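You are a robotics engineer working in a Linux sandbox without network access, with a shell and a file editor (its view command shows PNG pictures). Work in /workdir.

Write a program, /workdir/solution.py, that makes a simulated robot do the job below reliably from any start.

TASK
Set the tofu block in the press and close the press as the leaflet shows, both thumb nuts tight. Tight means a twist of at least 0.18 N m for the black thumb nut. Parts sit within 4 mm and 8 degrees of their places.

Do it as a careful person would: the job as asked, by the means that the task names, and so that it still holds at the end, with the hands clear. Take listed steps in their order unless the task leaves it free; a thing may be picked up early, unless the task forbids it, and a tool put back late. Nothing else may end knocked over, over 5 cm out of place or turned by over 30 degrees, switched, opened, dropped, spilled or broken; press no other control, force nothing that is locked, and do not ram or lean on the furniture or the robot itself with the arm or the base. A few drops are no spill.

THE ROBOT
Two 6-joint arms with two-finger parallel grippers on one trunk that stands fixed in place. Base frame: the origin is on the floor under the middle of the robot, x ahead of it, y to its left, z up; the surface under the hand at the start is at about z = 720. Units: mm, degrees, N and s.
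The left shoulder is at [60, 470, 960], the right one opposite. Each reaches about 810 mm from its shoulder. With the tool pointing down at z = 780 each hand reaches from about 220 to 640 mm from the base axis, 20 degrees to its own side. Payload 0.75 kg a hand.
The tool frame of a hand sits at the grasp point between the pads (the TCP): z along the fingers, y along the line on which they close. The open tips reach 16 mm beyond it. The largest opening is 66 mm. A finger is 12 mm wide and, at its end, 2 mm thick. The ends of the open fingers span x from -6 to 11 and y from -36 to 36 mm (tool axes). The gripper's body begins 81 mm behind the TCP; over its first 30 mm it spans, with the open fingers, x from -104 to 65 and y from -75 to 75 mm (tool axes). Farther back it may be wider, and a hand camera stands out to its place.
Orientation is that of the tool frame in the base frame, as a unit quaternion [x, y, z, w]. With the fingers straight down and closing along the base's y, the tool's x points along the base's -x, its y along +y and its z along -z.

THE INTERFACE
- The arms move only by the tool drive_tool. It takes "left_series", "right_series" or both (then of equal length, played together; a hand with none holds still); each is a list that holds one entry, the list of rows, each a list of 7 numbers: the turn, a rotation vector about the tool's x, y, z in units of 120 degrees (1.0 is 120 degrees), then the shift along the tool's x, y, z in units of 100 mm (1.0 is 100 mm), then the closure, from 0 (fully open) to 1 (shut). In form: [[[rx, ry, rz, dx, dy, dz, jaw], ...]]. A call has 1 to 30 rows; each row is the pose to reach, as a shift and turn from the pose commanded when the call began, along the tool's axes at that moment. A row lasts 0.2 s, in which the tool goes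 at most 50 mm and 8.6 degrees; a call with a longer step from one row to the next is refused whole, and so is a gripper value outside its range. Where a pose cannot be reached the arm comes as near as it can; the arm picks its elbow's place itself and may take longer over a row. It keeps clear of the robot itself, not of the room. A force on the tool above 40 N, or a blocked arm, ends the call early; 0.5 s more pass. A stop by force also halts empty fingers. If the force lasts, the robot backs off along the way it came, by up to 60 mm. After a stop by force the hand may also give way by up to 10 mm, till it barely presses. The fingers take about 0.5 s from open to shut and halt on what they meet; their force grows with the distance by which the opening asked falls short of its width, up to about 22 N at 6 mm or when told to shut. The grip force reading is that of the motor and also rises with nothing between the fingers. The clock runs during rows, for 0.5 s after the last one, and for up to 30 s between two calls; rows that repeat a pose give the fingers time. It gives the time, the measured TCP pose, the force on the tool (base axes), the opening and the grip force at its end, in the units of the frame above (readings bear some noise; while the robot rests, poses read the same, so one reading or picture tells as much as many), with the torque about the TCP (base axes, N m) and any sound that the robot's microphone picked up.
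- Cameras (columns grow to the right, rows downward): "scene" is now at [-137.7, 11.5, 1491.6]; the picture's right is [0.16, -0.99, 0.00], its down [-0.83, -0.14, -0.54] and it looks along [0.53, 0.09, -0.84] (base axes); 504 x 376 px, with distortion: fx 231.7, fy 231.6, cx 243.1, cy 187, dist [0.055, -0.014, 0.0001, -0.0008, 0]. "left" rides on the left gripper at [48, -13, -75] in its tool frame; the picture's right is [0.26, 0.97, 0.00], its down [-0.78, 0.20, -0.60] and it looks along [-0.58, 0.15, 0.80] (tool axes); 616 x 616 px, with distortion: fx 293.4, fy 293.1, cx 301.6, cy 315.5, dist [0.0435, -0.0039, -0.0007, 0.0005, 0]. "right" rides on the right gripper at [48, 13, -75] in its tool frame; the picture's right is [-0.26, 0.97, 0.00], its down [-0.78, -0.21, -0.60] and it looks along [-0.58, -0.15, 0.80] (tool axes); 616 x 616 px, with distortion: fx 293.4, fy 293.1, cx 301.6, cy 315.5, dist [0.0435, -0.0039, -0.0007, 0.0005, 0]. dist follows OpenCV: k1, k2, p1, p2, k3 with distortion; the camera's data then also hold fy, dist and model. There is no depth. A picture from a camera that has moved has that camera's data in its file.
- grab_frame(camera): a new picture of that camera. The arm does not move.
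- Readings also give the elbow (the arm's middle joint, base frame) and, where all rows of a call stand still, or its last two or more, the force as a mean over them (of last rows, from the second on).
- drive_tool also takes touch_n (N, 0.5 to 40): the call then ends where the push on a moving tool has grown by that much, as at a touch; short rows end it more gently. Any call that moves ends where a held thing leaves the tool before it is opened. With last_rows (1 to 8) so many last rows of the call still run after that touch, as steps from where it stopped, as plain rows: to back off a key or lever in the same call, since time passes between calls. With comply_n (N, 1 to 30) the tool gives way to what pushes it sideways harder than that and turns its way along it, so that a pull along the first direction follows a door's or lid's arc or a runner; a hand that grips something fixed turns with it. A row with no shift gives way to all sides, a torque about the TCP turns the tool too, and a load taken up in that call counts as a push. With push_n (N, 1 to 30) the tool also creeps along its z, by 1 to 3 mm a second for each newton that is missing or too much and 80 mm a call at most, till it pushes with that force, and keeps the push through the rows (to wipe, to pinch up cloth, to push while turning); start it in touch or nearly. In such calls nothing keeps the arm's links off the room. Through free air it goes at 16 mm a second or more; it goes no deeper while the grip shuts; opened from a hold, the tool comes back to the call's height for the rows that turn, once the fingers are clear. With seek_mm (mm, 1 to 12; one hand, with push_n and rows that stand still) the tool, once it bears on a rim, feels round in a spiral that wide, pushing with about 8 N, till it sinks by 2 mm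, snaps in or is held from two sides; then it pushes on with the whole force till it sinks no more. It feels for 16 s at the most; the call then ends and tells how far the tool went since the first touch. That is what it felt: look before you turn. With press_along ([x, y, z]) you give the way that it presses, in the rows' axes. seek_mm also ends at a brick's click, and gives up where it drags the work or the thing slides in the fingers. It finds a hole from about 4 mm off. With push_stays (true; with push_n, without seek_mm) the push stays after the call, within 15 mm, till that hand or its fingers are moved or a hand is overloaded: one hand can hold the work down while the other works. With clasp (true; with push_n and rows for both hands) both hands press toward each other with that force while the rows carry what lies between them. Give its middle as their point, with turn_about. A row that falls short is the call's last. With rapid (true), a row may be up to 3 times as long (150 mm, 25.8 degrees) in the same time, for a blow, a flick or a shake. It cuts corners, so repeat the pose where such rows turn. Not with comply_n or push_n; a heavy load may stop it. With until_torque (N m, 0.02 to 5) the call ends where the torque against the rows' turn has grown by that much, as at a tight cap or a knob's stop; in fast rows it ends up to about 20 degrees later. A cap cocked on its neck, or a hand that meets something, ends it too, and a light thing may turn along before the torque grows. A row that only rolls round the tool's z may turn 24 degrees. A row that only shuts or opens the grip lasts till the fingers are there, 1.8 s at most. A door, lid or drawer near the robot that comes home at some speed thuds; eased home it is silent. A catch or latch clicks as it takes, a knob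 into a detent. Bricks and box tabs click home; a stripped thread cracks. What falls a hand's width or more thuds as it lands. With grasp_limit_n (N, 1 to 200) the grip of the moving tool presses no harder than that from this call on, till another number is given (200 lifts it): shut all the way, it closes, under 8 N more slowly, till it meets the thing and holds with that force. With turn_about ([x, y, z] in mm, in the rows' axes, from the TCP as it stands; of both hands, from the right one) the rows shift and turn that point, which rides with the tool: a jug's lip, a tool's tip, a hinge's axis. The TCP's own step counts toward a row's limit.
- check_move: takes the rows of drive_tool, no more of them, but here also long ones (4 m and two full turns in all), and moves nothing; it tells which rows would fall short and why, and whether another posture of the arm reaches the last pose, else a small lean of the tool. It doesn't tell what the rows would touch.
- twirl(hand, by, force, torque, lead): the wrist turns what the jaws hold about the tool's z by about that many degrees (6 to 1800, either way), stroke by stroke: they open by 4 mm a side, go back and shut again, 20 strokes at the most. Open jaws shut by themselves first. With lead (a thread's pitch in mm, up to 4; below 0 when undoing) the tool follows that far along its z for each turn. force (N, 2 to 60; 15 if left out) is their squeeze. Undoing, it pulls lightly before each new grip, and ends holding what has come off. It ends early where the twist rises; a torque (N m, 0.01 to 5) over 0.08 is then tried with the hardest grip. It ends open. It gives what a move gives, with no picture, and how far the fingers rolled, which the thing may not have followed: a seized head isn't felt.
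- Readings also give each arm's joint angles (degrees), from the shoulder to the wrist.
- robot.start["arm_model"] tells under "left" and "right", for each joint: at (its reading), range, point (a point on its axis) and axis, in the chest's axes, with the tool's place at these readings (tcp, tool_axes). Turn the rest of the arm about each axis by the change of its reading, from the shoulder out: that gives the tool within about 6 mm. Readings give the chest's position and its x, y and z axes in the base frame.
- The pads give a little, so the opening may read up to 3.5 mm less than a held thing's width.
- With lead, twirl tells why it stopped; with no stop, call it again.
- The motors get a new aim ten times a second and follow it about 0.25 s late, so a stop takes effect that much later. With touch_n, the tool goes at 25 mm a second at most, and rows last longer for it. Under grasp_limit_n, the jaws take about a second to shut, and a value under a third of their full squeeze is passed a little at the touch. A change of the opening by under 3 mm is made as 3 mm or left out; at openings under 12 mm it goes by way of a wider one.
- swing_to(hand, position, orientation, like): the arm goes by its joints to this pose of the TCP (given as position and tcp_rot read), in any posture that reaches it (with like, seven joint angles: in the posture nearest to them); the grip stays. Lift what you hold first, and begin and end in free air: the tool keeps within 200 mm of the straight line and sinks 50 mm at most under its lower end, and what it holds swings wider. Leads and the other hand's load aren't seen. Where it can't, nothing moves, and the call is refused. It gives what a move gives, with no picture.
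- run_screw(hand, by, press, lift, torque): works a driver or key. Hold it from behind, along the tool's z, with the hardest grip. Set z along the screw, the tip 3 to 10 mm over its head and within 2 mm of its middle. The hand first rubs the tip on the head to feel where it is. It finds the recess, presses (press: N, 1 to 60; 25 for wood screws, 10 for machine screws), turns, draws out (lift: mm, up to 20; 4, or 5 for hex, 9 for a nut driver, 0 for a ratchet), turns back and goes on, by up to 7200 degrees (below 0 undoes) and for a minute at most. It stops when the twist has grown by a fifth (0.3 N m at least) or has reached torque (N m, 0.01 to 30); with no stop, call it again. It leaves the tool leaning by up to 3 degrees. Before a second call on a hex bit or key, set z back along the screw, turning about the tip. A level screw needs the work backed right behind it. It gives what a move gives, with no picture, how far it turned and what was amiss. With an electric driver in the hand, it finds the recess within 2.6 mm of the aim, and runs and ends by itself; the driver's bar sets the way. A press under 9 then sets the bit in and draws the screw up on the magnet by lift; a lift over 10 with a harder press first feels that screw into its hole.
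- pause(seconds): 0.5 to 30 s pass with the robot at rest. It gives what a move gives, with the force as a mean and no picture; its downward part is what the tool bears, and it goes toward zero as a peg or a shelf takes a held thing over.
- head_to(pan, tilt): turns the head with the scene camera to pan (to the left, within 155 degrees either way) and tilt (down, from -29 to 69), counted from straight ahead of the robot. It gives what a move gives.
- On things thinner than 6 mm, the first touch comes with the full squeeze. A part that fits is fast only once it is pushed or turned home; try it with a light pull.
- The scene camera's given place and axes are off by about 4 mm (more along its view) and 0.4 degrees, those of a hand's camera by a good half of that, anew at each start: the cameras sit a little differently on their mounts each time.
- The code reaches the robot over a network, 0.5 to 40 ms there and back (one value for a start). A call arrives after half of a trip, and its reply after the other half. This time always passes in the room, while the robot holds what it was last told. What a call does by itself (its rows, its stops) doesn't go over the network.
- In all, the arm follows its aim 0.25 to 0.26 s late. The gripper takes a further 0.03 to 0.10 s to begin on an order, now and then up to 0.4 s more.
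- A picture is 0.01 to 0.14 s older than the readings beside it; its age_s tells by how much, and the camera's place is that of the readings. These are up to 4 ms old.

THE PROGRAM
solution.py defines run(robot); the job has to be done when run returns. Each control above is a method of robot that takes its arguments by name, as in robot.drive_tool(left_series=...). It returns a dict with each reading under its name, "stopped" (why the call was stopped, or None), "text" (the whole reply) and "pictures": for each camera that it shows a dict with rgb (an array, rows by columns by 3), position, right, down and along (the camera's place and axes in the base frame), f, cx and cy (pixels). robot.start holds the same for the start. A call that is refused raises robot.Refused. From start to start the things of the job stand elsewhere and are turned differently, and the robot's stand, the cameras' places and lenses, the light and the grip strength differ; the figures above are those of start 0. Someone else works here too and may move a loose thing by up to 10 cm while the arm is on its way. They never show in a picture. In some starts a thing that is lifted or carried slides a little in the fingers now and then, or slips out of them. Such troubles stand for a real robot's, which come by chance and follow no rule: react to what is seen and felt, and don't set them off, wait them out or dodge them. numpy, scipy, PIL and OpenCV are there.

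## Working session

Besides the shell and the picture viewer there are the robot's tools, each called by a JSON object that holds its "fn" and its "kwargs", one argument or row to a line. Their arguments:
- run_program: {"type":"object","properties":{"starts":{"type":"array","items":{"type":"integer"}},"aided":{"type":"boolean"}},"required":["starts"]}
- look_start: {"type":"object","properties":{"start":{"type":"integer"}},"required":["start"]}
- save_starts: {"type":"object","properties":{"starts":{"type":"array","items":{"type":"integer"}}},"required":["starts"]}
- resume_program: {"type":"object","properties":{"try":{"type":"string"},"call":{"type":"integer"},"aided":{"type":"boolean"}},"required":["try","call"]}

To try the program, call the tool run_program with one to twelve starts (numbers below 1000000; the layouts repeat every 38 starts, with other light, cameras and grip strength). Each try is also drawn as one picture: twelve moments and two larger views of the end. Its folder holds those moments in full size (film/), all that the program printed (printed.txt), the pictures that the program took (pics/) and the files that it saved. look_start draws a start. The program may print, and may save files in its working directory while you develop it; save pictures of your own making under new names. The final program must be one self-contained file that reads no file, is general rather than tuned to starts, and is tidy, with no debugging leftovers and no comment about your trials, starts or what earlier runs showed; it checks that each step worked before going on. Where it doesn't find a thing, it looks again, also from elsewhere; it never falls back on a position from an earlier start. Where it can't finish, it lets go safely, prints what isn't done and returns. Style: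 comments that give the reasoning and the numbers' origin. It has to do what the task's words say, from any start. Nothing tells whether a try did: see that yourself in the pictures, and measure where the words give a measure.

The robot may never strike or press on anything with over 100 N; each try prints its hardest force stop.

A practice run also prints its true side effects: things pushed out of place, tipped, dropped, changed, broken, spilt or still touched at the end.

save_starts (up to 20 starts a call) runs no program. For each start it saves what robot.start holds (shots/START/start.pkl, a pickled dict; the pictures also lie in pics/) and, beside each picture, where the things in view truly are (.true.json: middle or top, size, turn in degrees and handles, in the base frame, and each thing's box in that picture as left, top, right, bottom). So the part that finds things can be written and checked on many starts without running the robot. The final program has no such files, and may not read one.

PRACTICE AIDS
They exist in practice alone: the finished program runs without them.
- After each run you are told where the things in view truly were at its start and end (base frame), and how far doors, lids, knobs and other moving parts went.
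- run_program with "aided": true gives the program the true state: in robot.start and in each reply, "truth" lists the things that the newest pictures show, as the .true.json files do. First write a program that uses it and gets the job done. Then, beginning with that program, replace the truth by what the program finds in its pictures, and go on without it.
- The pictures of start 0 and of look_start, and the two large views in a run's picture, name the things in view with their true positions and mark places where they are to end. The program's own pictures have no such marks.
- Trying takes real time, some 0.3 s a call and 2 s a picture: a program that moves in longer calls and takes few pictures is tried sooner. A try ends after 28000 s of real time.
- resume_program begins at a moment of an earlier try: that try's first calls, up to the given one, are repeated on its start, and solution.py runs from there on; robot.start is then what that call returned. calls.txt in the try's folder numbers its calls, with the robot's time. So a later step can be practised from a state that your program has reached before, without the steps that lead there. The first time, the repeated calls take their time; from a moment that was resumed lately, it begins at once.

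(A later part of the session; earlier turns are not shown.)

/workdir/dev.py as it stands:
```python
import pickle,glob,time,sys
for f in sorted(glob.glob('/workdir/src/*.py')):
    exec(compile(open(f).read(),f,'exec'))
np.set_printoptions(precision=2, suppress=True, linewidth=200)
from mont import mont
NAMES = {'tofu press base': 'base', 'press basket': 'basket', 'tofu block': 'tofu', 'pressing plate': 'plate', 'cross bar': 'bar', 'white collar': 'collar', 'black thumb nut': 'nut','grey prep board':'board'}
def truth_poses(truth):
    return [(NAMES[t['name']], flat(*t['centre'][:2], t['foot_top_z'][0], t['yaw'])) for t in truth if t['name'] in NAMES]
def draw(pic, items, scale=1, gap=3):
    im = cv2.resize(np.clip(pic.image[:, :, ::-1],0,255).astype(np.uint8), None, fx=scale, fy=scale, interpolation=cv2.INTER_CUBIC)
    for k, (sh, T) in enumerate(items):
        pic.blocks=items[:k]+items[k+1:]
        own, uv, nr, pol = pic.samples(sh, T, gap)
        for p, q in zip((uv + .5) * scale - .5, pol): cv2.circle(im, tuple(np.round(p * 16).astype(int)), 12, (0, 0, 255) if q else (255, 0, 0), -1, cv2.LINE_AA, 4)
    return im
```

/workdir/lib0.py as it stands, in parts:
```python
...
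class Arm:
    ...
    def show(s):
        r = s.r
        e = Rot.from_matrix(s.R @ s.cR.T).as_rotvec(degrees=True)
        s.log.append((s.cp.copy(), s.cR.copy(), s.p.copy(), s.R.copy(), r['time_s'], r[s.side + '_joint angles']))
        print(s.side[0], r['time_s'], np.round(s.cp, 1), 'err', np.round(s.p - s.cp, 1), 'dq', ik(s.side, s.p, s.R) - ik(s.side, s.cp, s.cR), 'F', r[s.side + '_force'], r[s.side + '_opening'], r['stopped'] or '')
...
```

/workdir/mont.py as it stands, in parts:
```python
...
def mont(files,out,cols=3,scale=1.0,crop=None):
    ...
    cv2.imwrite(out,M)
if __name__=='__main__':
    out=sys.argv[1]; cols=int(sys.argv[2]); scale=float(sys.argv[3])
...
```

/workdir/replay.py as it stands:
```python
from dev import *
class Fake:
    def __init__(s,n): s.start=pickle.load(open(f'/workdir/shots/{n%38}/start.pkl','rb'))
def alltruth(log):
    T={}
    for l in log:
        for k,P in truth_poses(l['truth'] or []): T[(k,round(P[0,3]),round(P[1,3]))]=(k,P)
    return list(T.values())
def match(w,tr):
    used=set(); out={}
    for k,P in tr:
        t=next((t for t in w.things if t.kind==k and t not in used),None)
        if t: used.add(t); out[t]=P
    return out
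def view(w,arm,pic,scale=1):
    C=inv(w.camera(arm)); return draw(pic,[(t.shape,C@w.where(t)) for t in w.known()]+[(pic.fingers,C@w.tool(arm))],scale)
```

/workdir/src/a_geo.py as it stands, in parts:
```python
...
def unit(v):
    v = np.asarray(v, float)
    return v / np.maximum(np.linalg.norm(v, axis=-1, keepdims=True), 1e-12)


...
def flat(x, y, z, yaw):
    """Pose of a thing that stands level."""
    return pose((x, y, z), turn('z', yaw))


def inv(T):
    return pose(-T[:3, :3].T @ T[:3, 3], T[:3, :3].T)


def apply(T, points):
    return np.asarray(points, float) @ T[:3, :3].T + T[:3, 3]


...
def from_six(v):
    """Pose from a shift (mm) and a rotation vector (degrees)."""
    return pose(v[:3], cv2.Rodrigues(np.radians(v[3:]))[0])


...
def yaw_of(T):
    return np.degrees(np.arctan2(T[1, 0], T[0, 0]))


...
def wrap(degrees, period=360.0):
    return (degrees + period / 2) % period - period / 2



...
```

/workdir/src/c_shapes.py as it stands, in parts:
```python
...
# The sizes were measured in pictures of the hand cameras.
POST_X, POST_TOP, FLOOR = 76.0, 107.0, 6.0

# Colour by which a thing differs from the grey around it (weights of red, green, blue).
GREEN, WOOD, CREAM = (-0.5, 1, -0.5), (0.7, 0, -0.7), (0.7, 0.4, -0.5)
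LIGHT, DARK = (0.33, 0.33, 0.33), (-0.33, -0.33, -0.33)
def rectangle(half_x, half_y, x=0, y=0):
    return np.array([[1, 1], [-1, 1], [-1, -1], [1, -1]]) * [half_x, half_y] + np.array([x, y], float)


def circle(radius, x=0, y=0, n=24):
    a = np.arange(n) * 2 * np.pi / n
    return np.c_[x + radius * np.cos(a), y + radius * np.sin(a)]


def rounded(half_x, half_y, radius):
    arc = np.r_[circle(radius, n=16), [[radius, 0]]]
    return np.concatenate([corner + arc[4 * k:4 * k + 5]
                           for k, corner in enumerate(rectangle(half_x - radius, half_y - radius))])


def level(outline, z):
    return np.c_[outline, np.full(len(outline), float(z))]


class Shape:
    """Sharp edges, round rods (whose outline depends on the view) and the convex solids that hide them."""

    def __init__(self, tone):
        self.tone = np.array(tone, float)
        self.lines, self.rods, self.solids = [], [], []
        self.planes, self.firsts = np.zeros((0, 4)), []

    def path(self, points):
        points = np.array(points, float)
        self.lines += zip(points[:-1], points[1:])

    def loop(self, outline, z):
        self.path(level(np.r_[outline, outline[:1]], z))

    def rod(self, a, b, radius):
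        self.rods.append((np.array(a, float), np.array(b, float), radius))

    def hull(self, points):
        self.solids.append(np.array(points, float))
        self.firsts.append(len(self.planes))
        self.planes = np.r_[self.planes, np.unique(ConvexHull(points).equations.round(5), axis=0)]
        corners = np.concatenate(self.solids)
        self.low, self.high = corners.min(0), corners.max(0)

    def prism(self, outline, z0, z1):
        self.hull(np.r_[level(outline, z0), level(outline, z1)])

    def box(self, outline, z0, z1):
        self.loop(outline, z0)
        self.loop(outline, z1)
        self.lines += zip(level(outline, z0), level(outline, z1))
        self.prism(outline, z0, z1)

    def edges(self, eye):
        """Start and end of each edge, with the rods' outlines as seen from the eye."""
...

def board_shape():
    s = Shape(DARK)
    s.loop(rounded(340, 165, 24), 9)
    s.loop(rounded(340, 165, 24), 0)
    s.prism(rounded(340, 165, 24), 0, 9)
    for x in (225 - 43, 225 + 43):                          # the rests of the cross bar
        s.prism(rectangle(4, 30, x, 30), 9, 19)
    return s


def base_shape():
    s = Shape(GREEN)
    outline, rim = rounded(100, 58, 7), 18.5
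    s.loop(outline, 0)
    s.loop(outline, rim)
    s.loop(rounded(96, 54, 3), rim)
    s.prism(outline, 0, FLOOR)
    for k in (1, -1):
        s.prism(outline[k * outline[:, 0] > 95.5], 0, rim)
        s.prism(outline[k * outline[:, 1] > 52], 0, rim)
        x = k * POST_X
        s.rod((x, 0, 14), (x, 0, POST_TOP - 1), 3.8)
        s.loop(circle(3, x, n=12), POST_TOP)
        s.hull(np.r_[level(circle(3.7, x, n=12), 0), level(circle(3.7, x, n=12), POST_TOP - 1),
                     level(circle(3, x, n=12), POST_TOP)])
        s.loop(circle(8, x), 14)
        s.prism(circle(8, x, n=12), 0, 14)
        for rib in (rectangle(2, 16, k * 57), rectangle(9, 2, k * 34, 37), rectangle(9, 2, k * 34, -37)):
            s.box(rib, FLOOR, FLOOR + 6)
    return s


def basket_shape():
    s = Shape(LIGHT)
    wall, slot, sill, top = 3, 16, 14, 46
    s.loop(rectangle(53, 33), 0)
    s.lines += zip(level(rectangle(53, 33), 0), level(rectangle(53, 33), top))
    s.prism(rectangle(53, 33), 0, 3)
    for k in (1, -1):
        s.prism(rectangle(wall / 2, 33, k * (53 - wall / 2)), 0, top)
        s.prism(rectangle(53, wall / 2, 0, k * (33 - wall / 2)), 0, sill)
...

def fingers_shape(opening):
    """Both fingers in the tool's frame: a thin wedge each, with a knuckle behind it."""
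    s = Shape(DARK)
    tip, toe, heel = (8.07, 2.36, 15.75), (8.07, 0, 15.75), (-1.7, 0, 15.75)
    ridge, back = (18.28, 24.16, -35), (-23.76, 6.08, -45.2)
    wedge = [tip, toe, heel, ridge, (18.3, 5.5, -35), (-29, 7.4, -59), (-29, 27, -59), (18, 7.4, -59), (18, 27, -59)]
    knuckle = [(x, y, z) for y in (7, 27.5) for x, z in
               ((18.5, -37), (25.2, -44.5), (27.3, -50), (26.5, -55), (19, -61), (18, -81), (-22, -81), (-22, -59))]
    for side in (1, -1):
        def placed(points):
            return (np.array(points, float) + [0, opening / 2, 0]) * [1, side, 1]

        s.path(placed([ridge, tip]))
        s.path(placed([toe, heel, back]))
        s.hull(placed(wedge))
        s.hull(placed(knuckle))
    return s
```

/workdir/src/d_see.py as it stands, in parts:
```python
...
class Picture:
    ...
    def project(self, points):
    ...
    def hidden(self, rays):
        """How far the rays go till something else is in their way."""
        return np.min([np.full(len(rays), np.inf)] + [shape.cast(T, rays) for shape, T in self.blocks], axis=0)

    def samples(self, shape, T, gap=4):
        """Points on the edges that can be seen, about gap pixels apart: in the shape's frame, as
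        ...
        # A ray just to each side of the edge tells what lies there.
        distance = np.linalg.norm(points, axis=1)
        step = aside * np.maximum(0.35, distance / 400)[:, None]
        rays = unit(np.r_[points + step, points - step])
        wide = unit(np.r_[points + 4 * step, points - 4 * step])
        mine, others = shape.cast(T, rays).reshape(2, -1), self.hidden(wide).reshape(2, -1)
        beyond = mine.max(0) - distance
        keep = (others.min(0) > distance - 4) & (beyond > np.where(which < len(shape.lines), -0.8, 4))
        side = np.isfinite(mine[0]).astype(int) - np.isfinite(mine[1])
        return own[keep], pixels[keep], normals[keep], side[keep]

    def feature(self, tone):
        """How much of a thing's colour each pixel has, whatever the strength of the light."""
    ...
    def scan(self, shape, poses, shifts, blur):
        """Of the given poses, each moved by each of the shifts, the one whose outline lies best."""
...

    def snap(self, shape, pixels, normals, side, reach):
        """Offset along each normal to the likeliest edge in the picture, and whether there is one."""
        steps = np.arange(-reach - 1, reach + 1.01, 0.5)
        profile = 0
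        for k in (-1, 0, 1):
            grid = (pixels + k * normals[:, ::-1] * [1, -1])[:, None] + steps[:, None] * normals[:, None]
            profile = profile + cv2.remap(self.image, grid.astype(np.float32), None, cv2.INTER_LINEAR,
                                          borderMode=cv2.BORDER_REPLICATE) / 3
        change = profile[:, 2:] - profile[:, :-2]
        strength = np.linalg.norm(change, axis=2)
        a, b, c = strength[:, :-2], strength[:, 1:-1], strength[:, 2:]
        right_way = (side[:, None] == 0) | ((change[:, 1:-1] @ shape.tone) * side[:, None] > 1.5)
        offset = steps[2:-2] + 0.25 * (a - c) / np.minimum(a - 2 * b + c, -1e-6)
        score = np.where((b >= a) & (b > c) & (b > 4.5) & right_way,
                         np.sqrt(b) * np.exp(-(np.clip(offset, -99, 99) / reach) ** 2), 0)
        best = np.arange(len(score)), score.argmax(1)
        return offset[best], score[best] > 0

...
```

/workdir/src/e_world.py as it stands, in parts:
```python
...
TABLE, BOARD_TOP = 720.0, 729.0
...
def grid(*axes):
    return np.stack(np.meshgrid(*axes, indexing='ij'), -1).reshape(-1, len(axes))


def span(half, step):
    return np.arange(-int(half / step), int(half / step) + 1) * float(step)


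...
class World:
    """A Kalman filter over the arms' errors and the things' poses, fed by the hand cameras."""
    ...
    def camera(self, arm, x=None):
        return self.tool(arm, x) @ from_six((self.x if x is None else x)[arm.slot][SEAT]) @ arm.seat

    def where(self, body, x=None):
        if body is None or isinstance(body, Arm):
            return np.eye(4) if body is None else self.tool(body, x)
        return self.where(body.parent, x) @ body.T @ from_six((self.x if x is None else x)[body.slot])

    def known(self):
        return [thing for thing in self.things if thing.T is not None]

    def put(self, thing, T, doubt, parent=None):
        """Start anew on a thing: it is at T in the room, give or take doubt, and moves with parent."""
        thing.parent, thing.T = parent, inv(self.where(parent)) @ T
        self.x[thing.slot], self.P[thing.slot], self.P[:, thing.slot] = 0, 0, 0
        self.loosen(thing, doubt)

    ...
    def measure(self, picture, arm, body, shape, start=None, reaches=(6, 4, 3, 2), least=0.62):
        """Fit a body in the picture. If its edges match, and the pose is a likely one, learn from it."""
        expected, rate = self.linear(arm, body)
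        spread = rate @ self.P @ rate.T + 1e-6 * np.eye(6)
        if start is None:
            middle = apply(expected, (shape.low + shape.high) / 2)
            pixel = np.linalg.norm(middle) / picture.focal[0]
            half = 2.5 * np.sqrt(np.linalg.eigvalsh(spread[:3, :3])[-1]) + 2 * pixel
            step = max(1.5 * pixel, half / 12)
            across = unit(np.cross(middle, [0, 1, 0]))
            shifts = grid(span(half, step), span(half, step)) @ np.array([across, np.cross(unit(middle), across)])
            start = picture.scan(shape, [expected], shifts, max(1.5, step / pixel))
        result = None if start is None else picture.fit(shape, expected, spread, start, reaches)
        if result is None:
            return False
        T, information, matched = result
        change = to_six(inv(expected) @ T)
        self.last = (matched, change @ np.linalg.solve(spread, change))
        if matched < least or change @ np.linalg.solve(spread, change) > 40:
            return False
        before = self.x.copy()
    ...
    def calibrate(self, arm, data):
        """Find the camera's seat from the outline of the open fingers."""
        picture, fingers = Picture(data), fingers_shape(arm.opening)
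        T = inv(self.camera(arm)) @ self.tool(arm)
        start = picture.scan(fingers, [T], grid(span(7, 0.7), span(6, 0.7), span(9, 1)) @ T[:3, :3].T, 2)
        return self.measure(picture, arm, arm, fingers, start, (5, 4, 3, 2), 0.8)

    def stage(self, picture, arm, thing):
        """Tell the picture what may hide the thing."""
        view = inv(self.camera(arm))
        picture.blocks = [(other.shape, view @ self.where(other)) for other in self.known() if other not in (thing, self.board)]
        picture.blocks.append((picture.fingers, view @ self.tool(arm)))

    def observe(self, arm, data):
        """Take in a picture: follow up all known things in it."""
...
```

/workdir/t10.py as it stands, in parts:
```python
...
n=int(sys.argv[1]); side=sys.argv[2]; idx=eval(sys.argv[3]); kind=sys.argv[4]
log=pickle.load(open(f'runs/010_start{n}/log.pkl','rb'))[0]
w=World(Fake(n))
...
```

View /workdir/v/a.png

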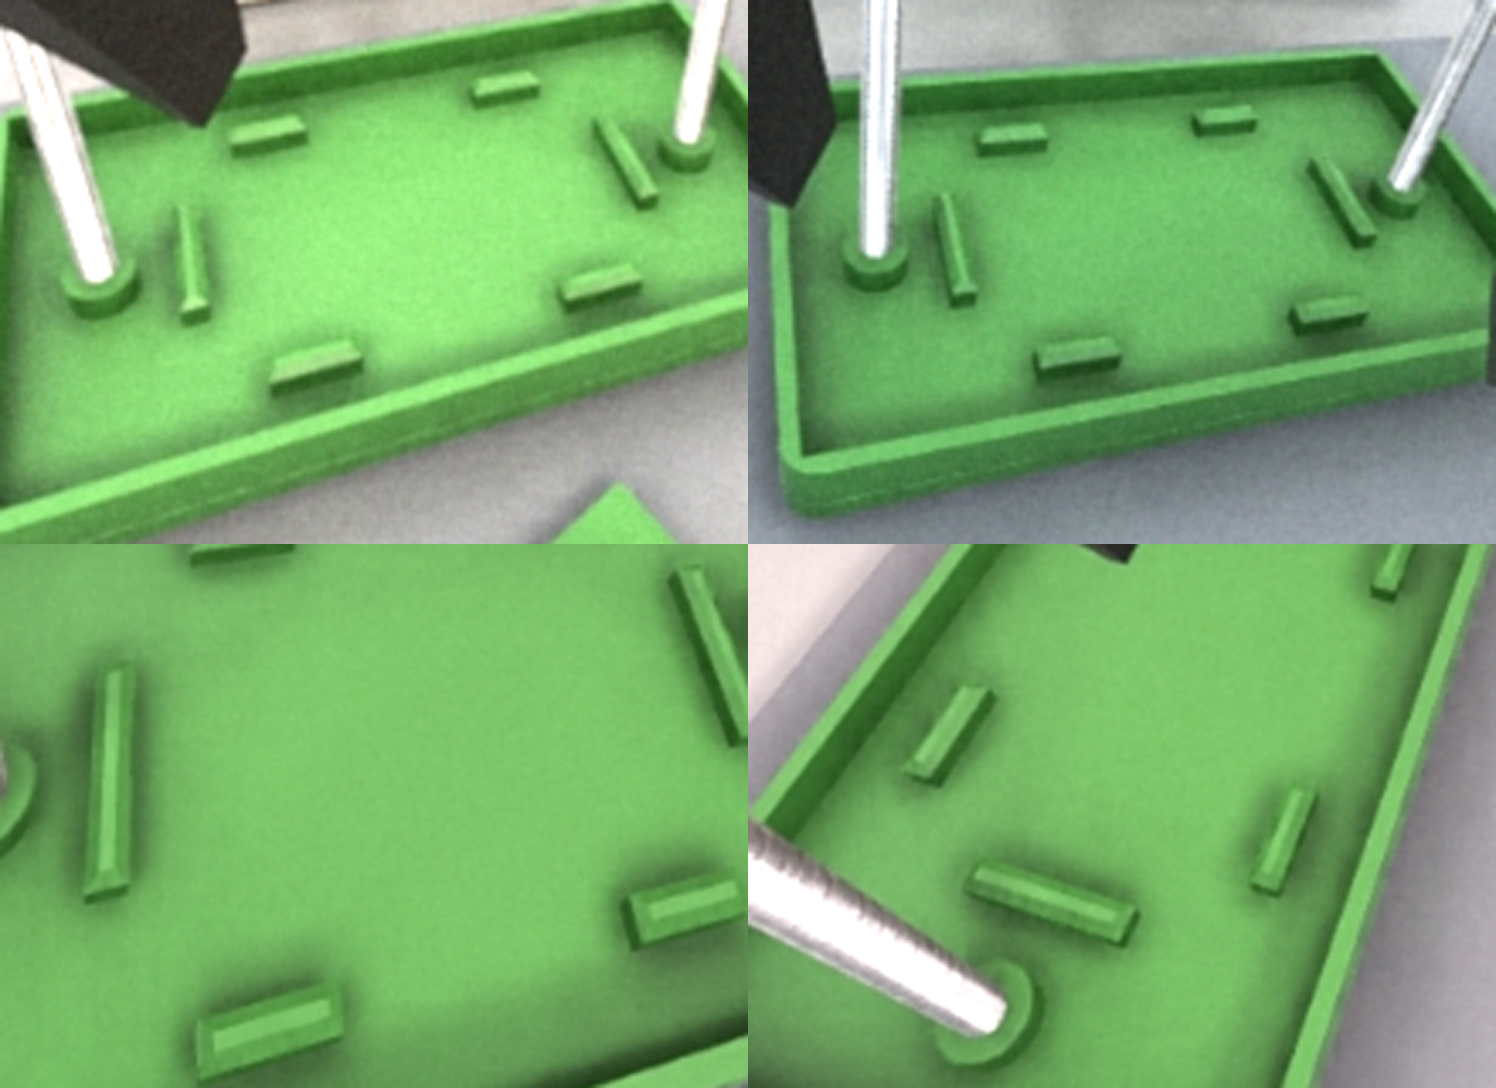

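```bash
cd /workdir && python3 - <<'E'
s=open('src/d_see.py').read()
s=s.replace("""        side = np.isfinite(mine[0]).astype(int) - np.isfinite(mine[1])
""","""        side = (np.isfinite(mine[0]).astype(int) - np.isfinite(mine[1])) * (own[:, 2] < shape.toned_below)
""")
open('src/d_see.py','w').write(s)
s=open('src/c_shapes.py').read()
s=s.replace("""    def __init__(self, tone):
        self.tone = np.array(tone, float)
""","""    def __init__(self, tone, toned_below=np.inf):
        self.tone, self.toned_below = np.array(tone, float), toned_below
""")
s=s.replace("""    s = Shape(GREEN)
    outline, rim""","""    s = Shape(GREEN, toned_below=20)                        # the posts above that are steel
    outline, rim""")
open('src/c_shapes.py','w').write(s)
E
cat > geo.py <<'E'
from replay import *
import os
def base_p(p):
    s = Shape(GREEN, toned_below=20); o=rounded(100+p['grow'], 58+p['grow'], p['rc'])
    s.loop(o, p['z0']); s.loop(o, p['rim']); s.loop(rounded(100-p['wall'], 58-p['wall'], p['ri']), p['rim']); s.prism(o, 0, FLOOR)
    for k in (1, -1):
        s.prism(o[k * o[:, 0] > 95.5], 0, p['rim']); s.prism(o[k * o[:, 1] > 52], 0, p['rim']); x = k * p['px']
        s.rod((x, 0, p['bz']), (x, 0, 106), p['pr']); s.loop(circle(p['tr'], x, n=12), p['top'])
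        s.hull(np.r_[level(circle(p['pr']-.1, x, n=12), 0), level(circle(p['pr']-.1, x, n=12), 106), level(circle(3, x, n=12), 107)])
        s.loop(circle(p['br'], x), p['bz']); s.prism(circle(p['br'], x, n=12), 0, p['bz'])
        for rib in (rectangle(p['w'], p['el'], k * p['ex']), rectangle(p['sl'], p['w'], k * p['sx'], p['sy']), rectangle(p['sl'], p['w'], k * p['sx'], -p['sy'])):
            s.box(rib, p['fl'], p['rh'])
    return s
def board_p(p):
    s = Shape(DARK); o=rounded(p['hx'], p['hy'], p['rc']); s.loop(o, 9); s.loop(o, p['z0']); s.prism(o, 0, 9)
    for x in (p['cx'] - p['dx'], p['cx'] + p['dx']): s.box(rectangle(p['w'], p['l'], x, p['cy']), 9, 19)
    return s
def basket_p(p):
    s = Shape(LIGHT); wall, slot, sill, top = p['wall'], p['slot'], p['sill'], p['top']; X,Y=p['hx'],p['hy']
    s.loop(rectangle(X, Y), 0); s.lines += zip(level(rectangle(X, Y), 0), level(rectangle(X, Y), top)); s.prism(rectangle(X, Y), 0, 3)
    for k in (1, -1):
        s.prism(rectangle(wall / 2, Y, k * (X - wall / 2)), 0, top); s.prism(rectangle(X, wall / 2, 0, k * (Y - wall / 2)), 0, sill)
        for j in (1, -1): s.prism(rectangle((X - slot) / 2, wall / 2, k * (X + slot) / 2, j * (Y - wall / 2)), 0, top)
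        for x, y in ((X, Y), (X - wall, Y - wall)):
            half = [(0, y, sill), (k * slot, y, sill), (k * slot, y, top), (k * x, y, top)]
            s.path(half + [(a, -b, c) for a, b, c in half[::-1]])
    return s
def plate_p(p):
    s = Shape(GREEN); s.box(rectangle(p['hx'], p['hy']), 0, p['t']); s.box(rectangle(p['rx'], p['ry']), p['t'], p['top']); return s
def bar_p(p):
    s = Shape(WOOD); s.box(rectangle(p['hx'], p['hy']), 0, p['t'])
    for k in (1, -1): s.loop(circle(p['r'], k * p['px']), p['t'])
    return s
def collar_p(p):
    s = Shape(LIGHT); s.loop(circle(p['R']+.03, n=32), 0); s.loop(circle(p['R']+.03, n=32), p['h']); s.loop(circle(p['r']), p['h']); s.rod((0, 0, 0), (0, 0, p['h']), p['R']); s.prism(circle(p['R'], n=32), 0, p['h']); return s
def tofu_p(p):
    s = Shape(CREAM); r = p['r']; c = rectangle(p['hx'] - r, p['hy'] - r); h=p['h']
    for a, b in zip(c, np.roll(c, -1, 0)):
        s.rod((*a, r), (*b, r), r); s.rod((*a, h - r), (*b, h - r), r); s.rod((*a, r), (*a, h - r), r)
    s.prism(rectangle(p['hx'] - 0.3 * r, p['hy'] - 0.3 * r), 0.3 * r, h - 0.3 * r); return s
def nut_p(p):
    s = Shape(DARK); ring = circle(1, n=48); radius = p['r0'] - p['r6']*np.cos(np.arange(48) * np.pi / 4)[:, None]
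    s.loop(ring * radius, p['z0']); s.loop(ring * radius, p['z1']); s.loop(ring * (radius - p['ch']), p['top']); s.loop(circle(p['b']), 0); s.rod((0, 0, 0), (0, 0, 8), p['b'])
    for x, y in circle(p['r0']+p['r6']-5, n=12)[1::2]:
        s.rod((x, y, p['z0']), (x, y, p['z1']), 5); s.prism(circle(4.9, x, y, 12), p['z0'], p['z1'])
    r=p['r0']-p['r6']-.1
    s.hull(np.r_[level(circle(r), p['z0']), level(circle(r), p['z1']), level(circle(r-p['ch']), p['top'])]); s.prism(circle(p['b']-.1), 0, 8); return s
M=dict(base=(base_p,dict(grow=0,rc=7,z0=0,rim=18.5,wall=4,ri=3,px=76,bz=14,pr=3.8,tr=3,top=107,br=8,w=2.5,el=16,ex=57,sl=10,sx=34,sy=37,fl=6,rh=11)),
 board=(board_p,dict(hx=340,hy=165,rc=24,z0=0,cx=225,dx=43,w=4,l=30,cy=30)),basket=(basket_p,dict(wall=3,slot=16,sill=14,top=46,hx=53,hy=33)),
 plate=(plate_p,dict(hx=49,hy=29,t=6,rx=30,ry=8,top=28)),bar=(bar_p,dict(hx=94,hy=15,t=12,r=5,px=76)),collar=(collar_p,dict(R=12,h=10,r=4.6)),
 tofu=(tofu_p,dict(r=2.5,hx=48,hy=28,h=36)),nut=(nut_p,dict(r0=17,r6=1,z0=8,z1=21,ch=2,top=23,b=11)))
if os.path.exists('geo.pkl'):
    for k,p in pickle.load(open('geo.pkl','rb')).items(): M[k][1].update(p)
for k,(f,p) in M.items(): KINDS[k]=((lambda f=f,p=p:f(p)),KINDS[k][1])
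def collect(n):
    log=pickle.load(open(f'runs/010_start{n}/log.pkl','rb'))[0]; w=World(Fake(n)); acc={}; cams=[]
    for t,P in match(w,alltruth(log)).items(): w.put(t,P,[.3,.3,.05,.02,.02,.3])
    var={k:[f({**p,j:p[j]+.02}) for j in p] for k,(f,p) in M.items()}
    for a in w.arms:
        L=[l for l in log if l['side']==a.side]; a.q=L[0]['q']; a.opening=L[0]['opening']; w.calibrate(a,L[0]['pic'])
        for l in L[:15]:
            a.q=l['q']; pic=w.observe(a,l['pic'])
            for t in w.known():
                if not t.seen: continue
                w.stage(pic,a,t); T=inv(w.camera(a))@w.where(t); sh=t.shape; own,uv,nr,sd=pic.samples(sh,T,3)
                if len(own)<10: continue
                off,ok=pic.snap(sh,uv,nr,sd,2); eye=inv(T)[:3,3]; E=sh.edges(eye); d=E[:,1]-E[:,0]
                f=np.clip(((own[:,None]-E[:,0])*d).sum(2)/(d*d).sum(1),0,1); wi=np.linalg.norm(E[:,0]+f[...,None]*d-own[:,None],axis=2).argmin(1); f=f[np.arange(len(wi)),wi][:,None]
                J=[]
                for v in var[t.kind]:
                    e=v.edges(eye)[wi]; J.append(((pic.project(apply(T,e[:,0]+f*(e[:,1]-e[:,0])))-uv)*nr).sum(1)/.02)
                for j in range(6): J.append(((pic.project(apply(T@from_six(np.eye(6)[j]*.02),own))-uv)*nr).sum(1)/.02)
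                J=np.array(J).T; wt=ok/(1+(off/.6)**2)*(apply(T,own)[:,2]<(260 if t.kind!='board' else 600))
                H=J.T@(J*wt[:,None]); g=J.T@(wt*off); H[-6:,-6:]+=np.diag([.1,.1,30,100,100,.1])
                K=H[:-6,-6:]@np.linalg.inv(H[-6:,-6:]); A=acc.setdefault(t.kind,[0,0,[]])
                A[0]=A[0]+H[:-6,:-6]-K@H[-6:,:-6]; A[1]=A[1]+g[:-6]-K@g[-6:]; A[2].append(t.last[0])
    return acc
if __name__=='__main__':
    from multiprocessing import Pool
    R=Pool(2).map(collect,(0,3,11,13,30,36))
    for k,(f,p) in M.items():
        H=sum(r[k][0] for r in R if k in r); g=sum(r[k][1] for r in R if k in r); d=np.linalg.solve(H+np.eye(len(p))*3,g)*1.3
        for j,x in zip(list(p),d): p[j]+=x
        print(k,'%.2f'%np.mean(sum((r[k][2] for r in R if k in r),[])),' '.join('%s=%.2f'%i for i in p.items()))
    pickle.dump({k:p for k,(f,p) in M.items()},open('geo.pkl','wb'))
E
export OMP_NUM_THREADS=1 OPENBLAS_NUM_THREADS=1; time python3 geo.py >/dev/null; python3 geo.py > /dev/null; python3 geo.py;  python3 geo.py
```

```text
base 0.85 grow=0.04 rc=7.99 z0=0.90 rim=18.60 wall=3.86 ri=1.47 px=76.13 bz=13.93 pr=3.98 tr=3.01 top=105.88 br=7.68 w=2.74 el=15.88 ex=57.07 sl=10.02 sx=34.07 sy=37.06 fl=6.33 rh=12.09
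board 0.86 hx=338.42 hy=164.47 rc=15.84 z0=1.44 cx=223.50 dx=44.29 w=4.49 l=29.63 cy=29.99
basket 0.86 wall=2.79 slot=16.11 sill=13.34 top=45.34 hx=52.96 hy=32.93
plate 0.94 hx=49.20 hy=29.13 t=4.89 rx=29.63 ry=7.69 top=26.25
bar 0.95 hx=93.47 hy=14.96 t=11.40 r=4.93 px=75.56
collar 0.83 R=12.09 h=9.34 r=4.44
tofu 0.89 r=2.41 hx=47.78 hy=27.83 h=35.88
nut 0.88 r0=17.00 r6=0.94 z0=7.62 z1=20.45 ch=1.90 top=23.11 b=11.73
base 0.85 grow=-0.00 rc=7.98 z0=1.00 rim=18.67 wall=3.91 ri=1.41 px=76.11 bz=13.99 pr=3.98 tr=3.01 top=105.82 br=7.67 w=2.85 el=15.93 ex=57.04 sl=10.03 sx=34.05 sy=37.06 fl=6.59 rh=12.35
board 0.86 hx=337.99 hy=164.34 rc=15.39 z0=1.39 cx=223.22 dx=44.38 w=4.60 l=29.60 cy=29.95
basket 0.86 wall=2.79 slot=16.09 sill=13.34 top=45.30 hx=52.91 hy=32.91
plate 0.94 hx=49.16 hy=29.11 t=4.89 rx=29.60 ry=7.68 top=26.23
bar 0.95 hx=93.40 hy=14.95 t=11.39 r=4.93 px=75.51
collar 0.84 R=12.08 h=9.32 r=4.44
tofu 0.89 r=2.43 hx=47.72 hy=27.79 h=35.88
nut 0.88 r0=17.01 r6=0.95 z0=7.37 z1=20.20 ch=1.88 top=22.94 b=11.97
real	1m2.778s
user	1m59.790s
sys	0m1.272s
```

```bash
cd /workdir && python3 - <<'E'
s=open('src/c_shapes.py').read()
a=s.index("def board_shape"); b=s.index("def fingers_shape")
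s=s[:a]+'''def board_shape():
    s = Shape(DARK)
    s.box(rounded(340, 165, 16), 1.4, 9, uprights=False)
    for x in (180, 270):                                    # the rests of the cross bar
        s.box(rectangle(5, 30, x, 30), 9, 19)
    return s


def base_shape():
    s = Shape(GREEN, toned_below=20)                        # the posts above that are steel
    outline, rim = rounded(100, 58, 8), 18.6
    s.loop(outline, 1)
    s.loop(outline, rim)
    s.loop(rounded(96.1, 54.1, 1.5), rim)
    s.prism(outline, 0, FLOOR)
    for k in (1, -1):
        s.prism(outline[k * outline[:, 0] > 95], 0, rim)
        s.prism(outline[k * outline[:, 1] > 53], 0, rim)
        x = k * POST_X
        s.rod((x, 0, 14), (x, 0, 105), 4)
        s.loop(circle(3, x, n=12), 106)
        s.hull(np.r_[level(circle(3.9, x, n=12), 0), level(circle(3.9, x, n=12), 105), level(circle(3, x, n=12), 106)])
        s.loop(circle(7.7, x), 14)
        s.prism(circle(7.7, x, n=12), 0, 14)
        for rib in (rectangle(2.85, 16, k * 57), rectangle(10, 2.85, k * 34, 37), rectangle(10, 2.85, k * 34, -37)):
            s.box(rib, 6.5, 12.3)
    return s


def basket_shape():
    s = Shape(LIGHT)
    wall, slot, sill, top = 2.85, 16.1, 14, 46
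    s.loop(rectangle(53, 33), FOOT)
    s.lines += zip(level(rectangle(53, 33), FOOT), level(rectangle(53, 33), top))
    s.prism(rectangle(53, 33), FOOT, 3)
    for k in (1, -1):
        s.prism(rectangle(wall / 2, 33, k * (53 - wall / 2)), FOOT, top)
        s.prism(rectangle(53, wall / 2, 0, k * (33 - wall / 2)), FOOT, sill)
        for j in (1, -1):
            s.prism(rectangle((53 - slot) / 2, wall / 2, k * (53 + slot) / 2, j * (33 - wall / 2)), FOOT, top)
        for x, y in ((53, 33), (53 - wall, 33 - wall)):
            half = [(0, y, sill), (k * slot, y, sill), (k * slot, y, top), (k * x, y, top)]
            s.path(half + [(a, -b, c) for a, b, c in half[::-1]])
    return s


def tofu_shape():
    s = Shape(CREAM)
    r = 2.4
    corners = rectangle(48 - r, 28 - r)
    for a, b in zip(corners, np.roll(corners, -1, 0)):
        s.rod((*a, r), (*b, r), r)
        s.rod((*a, 36 - r), (*b, 36 - r), r)
        s.rod((*a, r), (*a, 36 - r), r)
    s.prism(rectangle(48 - 0.3 * r, 28 - 0.3 * r), 0.3 * r, 36 - 0.3 * r)
    return s


def plate_shape():
    s = Shape(GREEN)
    s.box(rectangle(49.1, 29.1), 1, 6)
    s.box(rectangle(29.7, 7.7), 6, 27.3)
    return s


def bar_shape():
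    s = Shape(WOOD)
    s.box(rectangle(94, 15), FOOT, 12)
    for k in (1, -1):
        s.loop(circle(5, k * POST_X), 12)
    return s


def collar_shape():
    s = Shape(LIGHT)
    s.box(circle(12.08, n=32), FOOT, 10, uprights=False)
    s.loop(circle(4.5), 10)
    s.rod((0, 0, FOOT), (0, 0, 10), 12.08)
    return s


def nut_shape():
    """A knob with six lobes on a round boss; its x points at a dale between two lobes."""
    s = Shape(DARK)
    ring = circle(1, n=48)
    radius = 17 - 0.95 * np.cos(np.arange(48) * np.pi / 4)[:, None]
    s.loop(ring * radius, 8)
    s.loop(ring * radius, 20.7)
    s.loop(ring * (radius - 1.9), 23.2)
    s.loop(circle(11.7), FOOT)
    s.rod((0, 0, FOOT), (0, 0, 8), 11.7)
    for x, y in circle(13, n=12)[1::2]:
        s.rod((x, y, 8), (x, y, 20.7), 5)
        s.prism(circle(4.9, x, y, 12), 8, 20.7)
    s.hull(np.r_[level(circle(15.9), 8), level(circle(15.9), 20.7), level(circle(14), 23.2)])
    s.prism(circle(11.6), FOOT, 8)
    return s


'''+s[b:]
s=s.replace('''    def box(self, outline, z0, z1):
        self.loop(outline, z0)
        self.loop(outline, z1)
        self.lines += zip(level(outline, z0), level(outline, z1))
''','''    def box(self, outline, z0, z1, uprights=True):
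        self.loop(outline, z0)
        self.loop(outline, z1)
        if uprights:
            self.lines += zip(level(outline, z0), level(outline, z1))
''')
s=s.replace("POST_X, POST_TOP, FLOOR = 76.0, 107.0, 6.0\n","POST_X, POST_TOP, FLOOR = 76.0, 107.0, 6.0\nFOOT = 0.6                                                  # where a lower edge shows, in its own shadow\n")
open('src/c_shapes.py','w').write(s)

s=open('src/e_world.py').read()
a=s.index("        if start is None:\n"); b=s.index("        result = None if")
s=s[:a]+'''        if start is None:
            start = picture.near(shape, expected, spread)
'''+s[b:]
s+='''
    # -- finding things

    def resting(self, thing, T):
        """A thing at T set level on what lies under it, and how sure its height and tilt then are."""
        x, y, yaw = T[0, 3], T[1, 3], yaw_of(T)
        if thing is self.board:
            return flat(x, y, TABLE, yaw), [40, 40, 0.1, 0.02, 0.02, 2]
        if thing is self.base:
            return flat(x, y, BOARD_TOP, yaw), [10, 10, 0.1, 0.03, 0.03, 8]
        if thing is self.bar:                               # on its rests, or beside them
            return flat(x, y, BOARD_TOP + 9, yaw), [10, 10, 3, 0.5, 0.5, 8]
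        inside = self.on_board(T[:3, 3])
        if inside > 14 or inside < -np.linalg.norm(thing.shape.high[:2]) - 4:
            return flat(x, y, BOARD_TOP if inside > 0 else TABLE, yaw), [10, 10, 0.3, 0.2, 0.2, 8]
        return flat(x, y, (BOARD_TOP + TABLE) / 2, yaw), [10, 10, 4, 10, 10, 8]

    def on_board(self, points):
        """How far points lie within the board's outline."""
        return np.min([340, 165] - np.abs(apply(inv(self.where(self.board)), points)[..., :2]), axis=-1)

    def blobs(self, picture, view, thing):
        """Places where a patch of the thing's size and colour stands out, the plainest first."""
        radius = 0.85 * np.linalg.norm(thing.shape.high[:2]) if thing.period > 60 else thing.shape.high[1]
        cell = max(2.5, radius / 10)
        xs, ys = 430 + span(270, cell), span(520, cell)
        points = level(grid(xs, ys), BOARD_TOP + min(thing.shape.high[2] / 2, 20))
        seen = apply(view, points)
        pixels = picture.project(seen)
        valid = picture.inside(pixels) & (np.linalg.norm(seen, axis=1) < 14 * radius + 220)
        valid[valid] = picture.hidden(unit(seen[valid])) > np.linalg.norm(seen[valid], axis=1) + 25
        valid = valid.reshape(len(xs), -1).astype(np.float32)
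        colour = cv2.remap(picture.feature(thing.shape.tone), pixels.reshape(len(xs), -1, 2).astype(np.float32), None, cv2.INTER_LINEAR)

        def mean(inner, outer):
            r = np.hypot(*np.meshgrid(span(outer, cell), span(outer, cell)))
            kernel = ((r >= inner) & (r <= outer)).astype(np.float32)
            share = cv2.filter2D(valid, -1, kernel / kernel.sum(), borderType=cv2.BORDER_CONSTANT)
            return cv2.filter2D(colour * valid, -1, kernel / kernel.sum(), borderType=cv2.BORDER_CONSTANT) / (share + 1e-3), share

        (core, core_share), (around, around_share) = mean(0, radius), mean(1.3 * radius + 3, 1.6 * radius + 10)
        score = np.where((core_share > 0.45) & (around_share > 0.25), (core - around) * core_share, 0).astype(np.float32)
        if self.board.T is not None:
            score *= self.on_board(points).reshape(score.shape) > -130
        peaks = (score == cv2.dilate(score, np.ones((13, 13)))) & (score > 0.05)
        return points[peaks.ravel()][np.argsort(-score[peaks])][:3]

    def find(self, picture, arm, thing):
        """Search the picture for a thing that isn't known, or isn't where it was."""
        view = inv(self.camera(arm))
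        self.stage(picture, arm, thing)
        if thing is self.board:                             # the press stands on it, both along the table
            places, reach, size = [self.where(self.base)[:3, 3]], 150, 150
            yaws = np.arange(-96, -83, 2)
        else:
            size = 2 * np.linalg.norm(thing.shape.high[:2])
            places, reach = self.blobs(picture, view, thing), 0.3 * size + 4
            yaws = np.arange(0, thing.period or 1, 5 if thing.period > 60 else 10)
        kept = thing.T, thing.parent, self.P.copy()
        for place in places:
            pixel = np.linalg.norm(apply(view, place)) / picture.focal[0]
            blur = max(1.5, 0.02 * size / pixel)
            shifts = level(grid(span(reach, 1.6 * blur * pixel), span(reach, 1.6 * blur * pixel)), 0) @ view[:3, :3].T
            start = picture.scan(thing.shape, [view @ self.resting(thing, flat(*place, yaw))[0] for yaw in yaws], shifts, blur)
            if start is None:
                continue
            T, doubt = self.resting(thing, inv(view) @ start)
            start = view @ T
            ray = start[:3, 3]                              # keep it on the same ray if its height has changed
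            if self.in_view(picture, thing, start) < (0.2 if thing is self.board else 0.6) or self.clashes(thing, T):
                continue
            self.put(thing, T, doubt)
            thing.seen = self.measure(picture, arm, thing, thing.shape, start, (round(4 + 2 * blur), 6, 4, 3, 2), 0.7)
            if thing.seen:
                return True
            thing.T, thing.parent, self.P = kept[0], kept[1], kept[2].copy()
        return False

    def in_view(self, picture, thing, T):
        """Share of a thing's top, at the pose T in the camera, that the picture would show."""
        shape = thing.shape
        points = apply(T, level(grid(*np.linspace(shape.low, shape.high, 7).T[:2]), min(shape.high[2], 30)))
        return np.mean(picture.inside(picture.project(points))
                       & (picture.hidden(unit(points)) > np.linalg.norm(points, axis=1)))

    def clashes(self, thing, T):
        """Would the thing at T be in the middle of another that is known?"""
        for other in self.known():
            if other not in (thing, self.board) and thing is not self.board:
                own = apply(inv(self.where(other)), T[:3, 3])
                if np.all(np.abs(own[:2]) < other.shape.high[:2] + 6) and -12 < own[2] < other.shape.high[2] - 3:
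                    return True
        return False
'''
open('src/e_world.py','w').write(s)
s=open('src/d_see.py').read()
s=s.replace('''    def snap(self, shape''','''    def near(self, shape, T, spread):
        """Scan for a shape about the pose T, as far as the covariance of that pose allows."""
        variances, axes = np.linalg.eigh(spread[:3, :3])
        axes = (T[:3, :3] @ axes).T
        pixel = np.linalg.norm(T[:3, 3]) / self.focal[0]
        shown = np.maximum(np.linalg.norm(np.cross(axes, unit(T[:3, 3])), axis=1), 0.25)
        halves = 2.5 * np.sqrt(variances) * shown / pixel + 2
        step = max(1.5, halves.max() / 15, halves.prod() ** (1 / 3) / 6)
        return self.scan(shape, [T], grid(*[span(half, step) for half in halves]) * pixel / shown @ axes, step)

    def snap(self, shape''')
open('src/d_see.py','w').write(s)
E
cat > t11.py <<'E'
from replay import *
def go(n):
    out=[]
    log=pickle.load(open(f'runs/010_start{n}/log.pkl','rb'))[0]
    w=World(Fake(n)); tr=alltruth(log); t0=time.time()
    for a in w.arms:
        L=[l for l in log if l['side']==a.side]
        a.q=L[0]['q']; a.opening=L[0]['opening']; w.calibrate(a,L[0]['pic'])
        for i in (4,5,3,1,0,2):
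            l=L[i]; a.q=l['q']; pic=w.observe(a,l['pic']); new=[]
            for t in [w.base,w.board]+w.things[1:9]:
                if t.T is None and (t is w.base or w.base.T is not None and (t is w.board or w.board.T is not None)):
                    if w.find(pic,a,t): new.append('%s %.2f'%(t.kind,w.last[0]))
            out.append(f'{a.side[0]}{i} '+', '.join(new)+' | '+' '.join('%s%.2f'%(t.kind[:3],t.last[0]) for t in w.known() if not t.seen and getattr(t,'last',None)))
    s=''
    for t in w.things:
        if t.T is None: s+=f' {t.kind}:MISSING'; continue
        T=w.where(t); P=min((P for k,P in tr if k==t.kind),key=lambda P:np.linalg.norm(P[:3,3]-T[:3,3]))
        s+=' %s(%.0f %.0f %.1f %.1f)'%(t.kind[:4],*(T[:3,3]-P[:3,3]),wrap(yaw_of(T)-yaw_of(P),t.period or 1e-3))
    return f'{n} {time.time()-t0:.0f}s '+' ; '.join(out)+'\n   '+s
if __name__=='__main__':
    from multiprocessing import Pool
    for r in Pool(2).map(go,(0,3,11,13,30,36)): print(r)
E
export OMP_NUM_THREADS=1 OPENBLAS_NUM_THREADS=1; python3 t11.py
```

```text
0 25s l4 base 0.85 |  ; l5 board 0.74, plate 0.96, nut 0.84 |  ; l3 bar 0.94 | bas0.57 boa0.29 ; l1  |  ; l0 tofu 0.99 | boa0.37 ; l2  | boa0.21 ; r4  | nut0.24 ; r5 nut 0.87, collar 0.85 |  ; r3  | tof0.55 nut0.65 col0.87 boa0.56 ; r1  |  ; r0  | boa0.43 ; r2  | boa0.36
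    base(11 -2 -0.0 -0.1) bar(9 -4 -0.6 -0.2) basket:MISSING tofu(11 -3 3.7 0.6) plat(10 -1 0.3 0.2) nut(9 -1 0.1 0.4) nut(9 -1 -0.2 -0.6) coll(9 -2 -0.4 -0.0) collar:MISSING boar(10 -90 0.0 -0.1)
3 23s l4 base 0.82 |  ; l5 board 0.86, plate 0.85, collar 0.94 | bas0.55 ; l3 bar 0.84, tofu 0.85 | boa0.42 ; l1  |  ; l0  | boa0.56 ; l2  |  ; r4 nut 0.82 | bas0.51 boa0.34 ; r5 nut 0.76 |  ; r3  | bas0.61 nut0.23 boa0.25 ; r1  | nut0.19 boa0.53 ; r0  |  ; r2  | pla0.55 boa0.41
    base(2 1 0.0 -0.3) bar(-0 1 -0.3 -0.0) basket:MISSING tofu(3 2 0.3 -0.6) plat(1 2 -0.3 0.1) nut(0 2 -0.0 -0.4) nut(211 106 -2.4 14.6) coll(1 2 0.1 0.0) collar:MISSING boar(2 143 -0.0 -0.3)
11 16s l4 base 0.82 |  ; l5  | bas0.45 ; l3  | bas0.61 ; l1  | bas0.61 ; l0 board 0.71, tofu 0.75 |  ; l2 basket 0.74 | tof0.88 boa0.50 ; r4 bar 1.00, nut 0.86 | bas0.52 boa0.50 ; r5 nut 0.86 |  ; r3 plate 0.95 | boa0.67 ; r1  |  ; r0  | boa0.58 ; r2 collar 0.86 | 
    base(10 -7 0.1 -0.9) bar(7 -6 -0.9 -0.6) bask(12 -6 -0.1 -0.7) tofu(12 -8 0.3 -2.0) plat(11 -3 -0.5 -0.3) nut(9 -6 0.0 -0.1) nut(10 -6 0.1 -1.1) coll(7 -5 -0.0 -0.0) collar:MISSING boar(9 -5 -0.0 -0.6)
13 24s l4 base 0.97, board 0.79, nut 0.93 |  ; l5 plate 0.98 |  ; l3 bar 1.00, nut 0.94 | nut0.11 boa0.46 ; l1 tofu 0.92 | nut0.87 ; l0  | boa0.55 ; l2  | boa0.53 ; r4  | boa0.57 ; r5 collar 0.90, collar 0.93 | boa0.48 ; r3  | boa0.38 ; r1  | pla0.42 nut0.39 col0.47 col0.31 boa0.34 ; r0  | nut0.22 col0.26 boa0.33 ; r2  | boa0.32
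    base(-2 -1 0.1 0.0) bar(-2 -1 -0.7 -0.0) basket:MISSING tofu(-2 0 -1.0 0.5) plat(-2 0 -0.5 -0.2) nut(-3 -1 -0.0 -0.1) nut(-2 -1 -0.8 -0.1) coll(-2 -1 -0.3 -0.0) coll(-2 -1 -0.1 -0.0) boar(-4 -10 0.2 0.1)
30 4s l4  |  ; l5  |  ; l3  |  ; l1  |  ; l0  |  ; l2  |  ; r4  |  ; r5  |  ; r3  |  ; r1  |  ; r0  |  ; r2  | 
    base:MISSING bar:MISSING basket:MISSING tofu:MISSING plate:MISSING nut:MISSING nut:MISSING collar:MISSING collar:MISSING board:MISSING
36 12s l4  |  ; l5  |  ; l3  |  ; l1  |  ; l0  |  ; l2  |  ; r4  |  ; r5  |  ; r3  |  ; r1 base 0.77, board 0.97, bar 0.91, nut 0.81 |  ; r0 nut 0.87 |  ; r2 plate 0.99 | 
    base(-2 6 0.0 1.0) bar(2 5 -0.5 1.0) basket:MISSING tofu:MISSING plat(-3 3 -0.0 0.8) nut(0 2 0.4 0.5) nut(3 3 0.2 1.1) collar:MISSING collar:MISSING boar(-2 4 -0.1 1.0)
```

```bash
cd /workdir && cat > t10.py <<'E'
from replay import *
ims=[]
def crop(w,a,pic,t,rgb,size=500):
    w.stage(pic,a,t); T=inv(w.camera(a))@w.where(t); own,uv,nr,sd=pic.samples(t.shape,T,3); off,ok=pic.snap(t.shape,uv,nr,sd,2)
    lo=np.maximum(uv.min(0)-14,0).astype(int); hi=np.minimum(uv.max(0)+14,616).astype(int); k=size/(hi-lo).max()
    im=cv2.resize(rgb[lo[1]:hi[1],lo[0]:hi[0],::-1],None,fx=k,fy=k,interpolation=cv2.INTER_CUBIC)
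    for p,o,f in zip((uv-lo+.5)*k-.5,off,ok): cv2.circle(im,tuple(np.round(p*16).astype(int)),20,(0,0,255) if not f else (255,0,0) if abs(o)<.9 else (0,255,255),-1,cv2.LINE_AA,4)
    return im
if __name__=='__main__':
  for n,side,idx,kinds in eval(sys.argv[1]):
    log=pickle.load(open(f'runs/010_start{n}/log.pkl','rb'))[0]
    w=World(Fake(n))
    for t,P in match(w,alltruth(log)).items(): w.put(t,P,[.3,.3,.1,.05,.05,.3])
    a=getattr(w,side); L=[l for l in log if l['side']==side]
    a.q=L[0]['q']; a.opening=L[0]['opening']; w.calibrate(a,L[0]['pic'])
    for i,l in enumerate(L[:idx+1]): a.q=l['q']; pic=w.observe(a,l['pic'])
    for k in kinds: t=w.things[k]; print(t.kind,t.last); ims.append(crop(w,a,pic,t,l['pic']['rgb']))
  mont(ims,'v/a.png',3,1)
E
python3 t10.py "[(11,'left',5,[0]),(30,'left',4,[0]),(3,'left',2,[2]),(0,'left',1,[2]),(3,'right',2,[8]),(0,'right',0,[7])]"
```

```text
base (np.float64(0.838472944513689), np.float64(0.6687048353211638))
base (np.float64(0.7210656262383028), np.float64(0.7631091281299115))
basket (np.float64(0.9163036000917222), np.float64(0.42574096881934365))
basket (np.float64(0.8801986754966887), np.float64(0.15764571597856603))
collar NoneTraceback (most recent call last):
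  File "/workdir/t10.py", line 17, in <module>
    for k in kinds: t=w.things[k]; print(t.kind,t.last); ims.append(crop(w,a,pic,t,l['pic']['rgb']))
                                                                    ~~~~^^^^^^^^^^^^^^^^^^^^^^^^^^^
  File "/workdir/t10.py", line 4, in crop
    w.stage(pic,a,t); T=inv(w.camera(a))@w.where(t); own,uv,nr,sd=pic.samples(t.shape,T,3); off,ok=pic.snap(t.shape,uv,nr,sd,2)
                                                                                                   ~~~~~~~~^^^^^^^^^^^^^^^^^^^^
  File "/workdir/src/d_see.py", line 104, in snap
    profile = profile + cv2.remap(self.image, grid.astype(np.float32), None, cv2.INTER_LINEAR,
                        ~~~~~~~~~^^^^^^^^^^^^^^^^^^^^^^^^^^^^^^^^^^^^^^^^^^^^^^^^^^^^^^^^^^^^^
                                  borderMode=cv2.BORDER_REPLICATE) / 3
                                  ^^^^^^^^^^^^^^^^^^^^^^^^^^^^^^^^
cv2.error: OpenCV(4.12.0) /io/opencv/modules/imgproc/src/imgwarp.cpp:1703: error: (-215:Assertion failed) !_map1.empty() in function 'remap'
```

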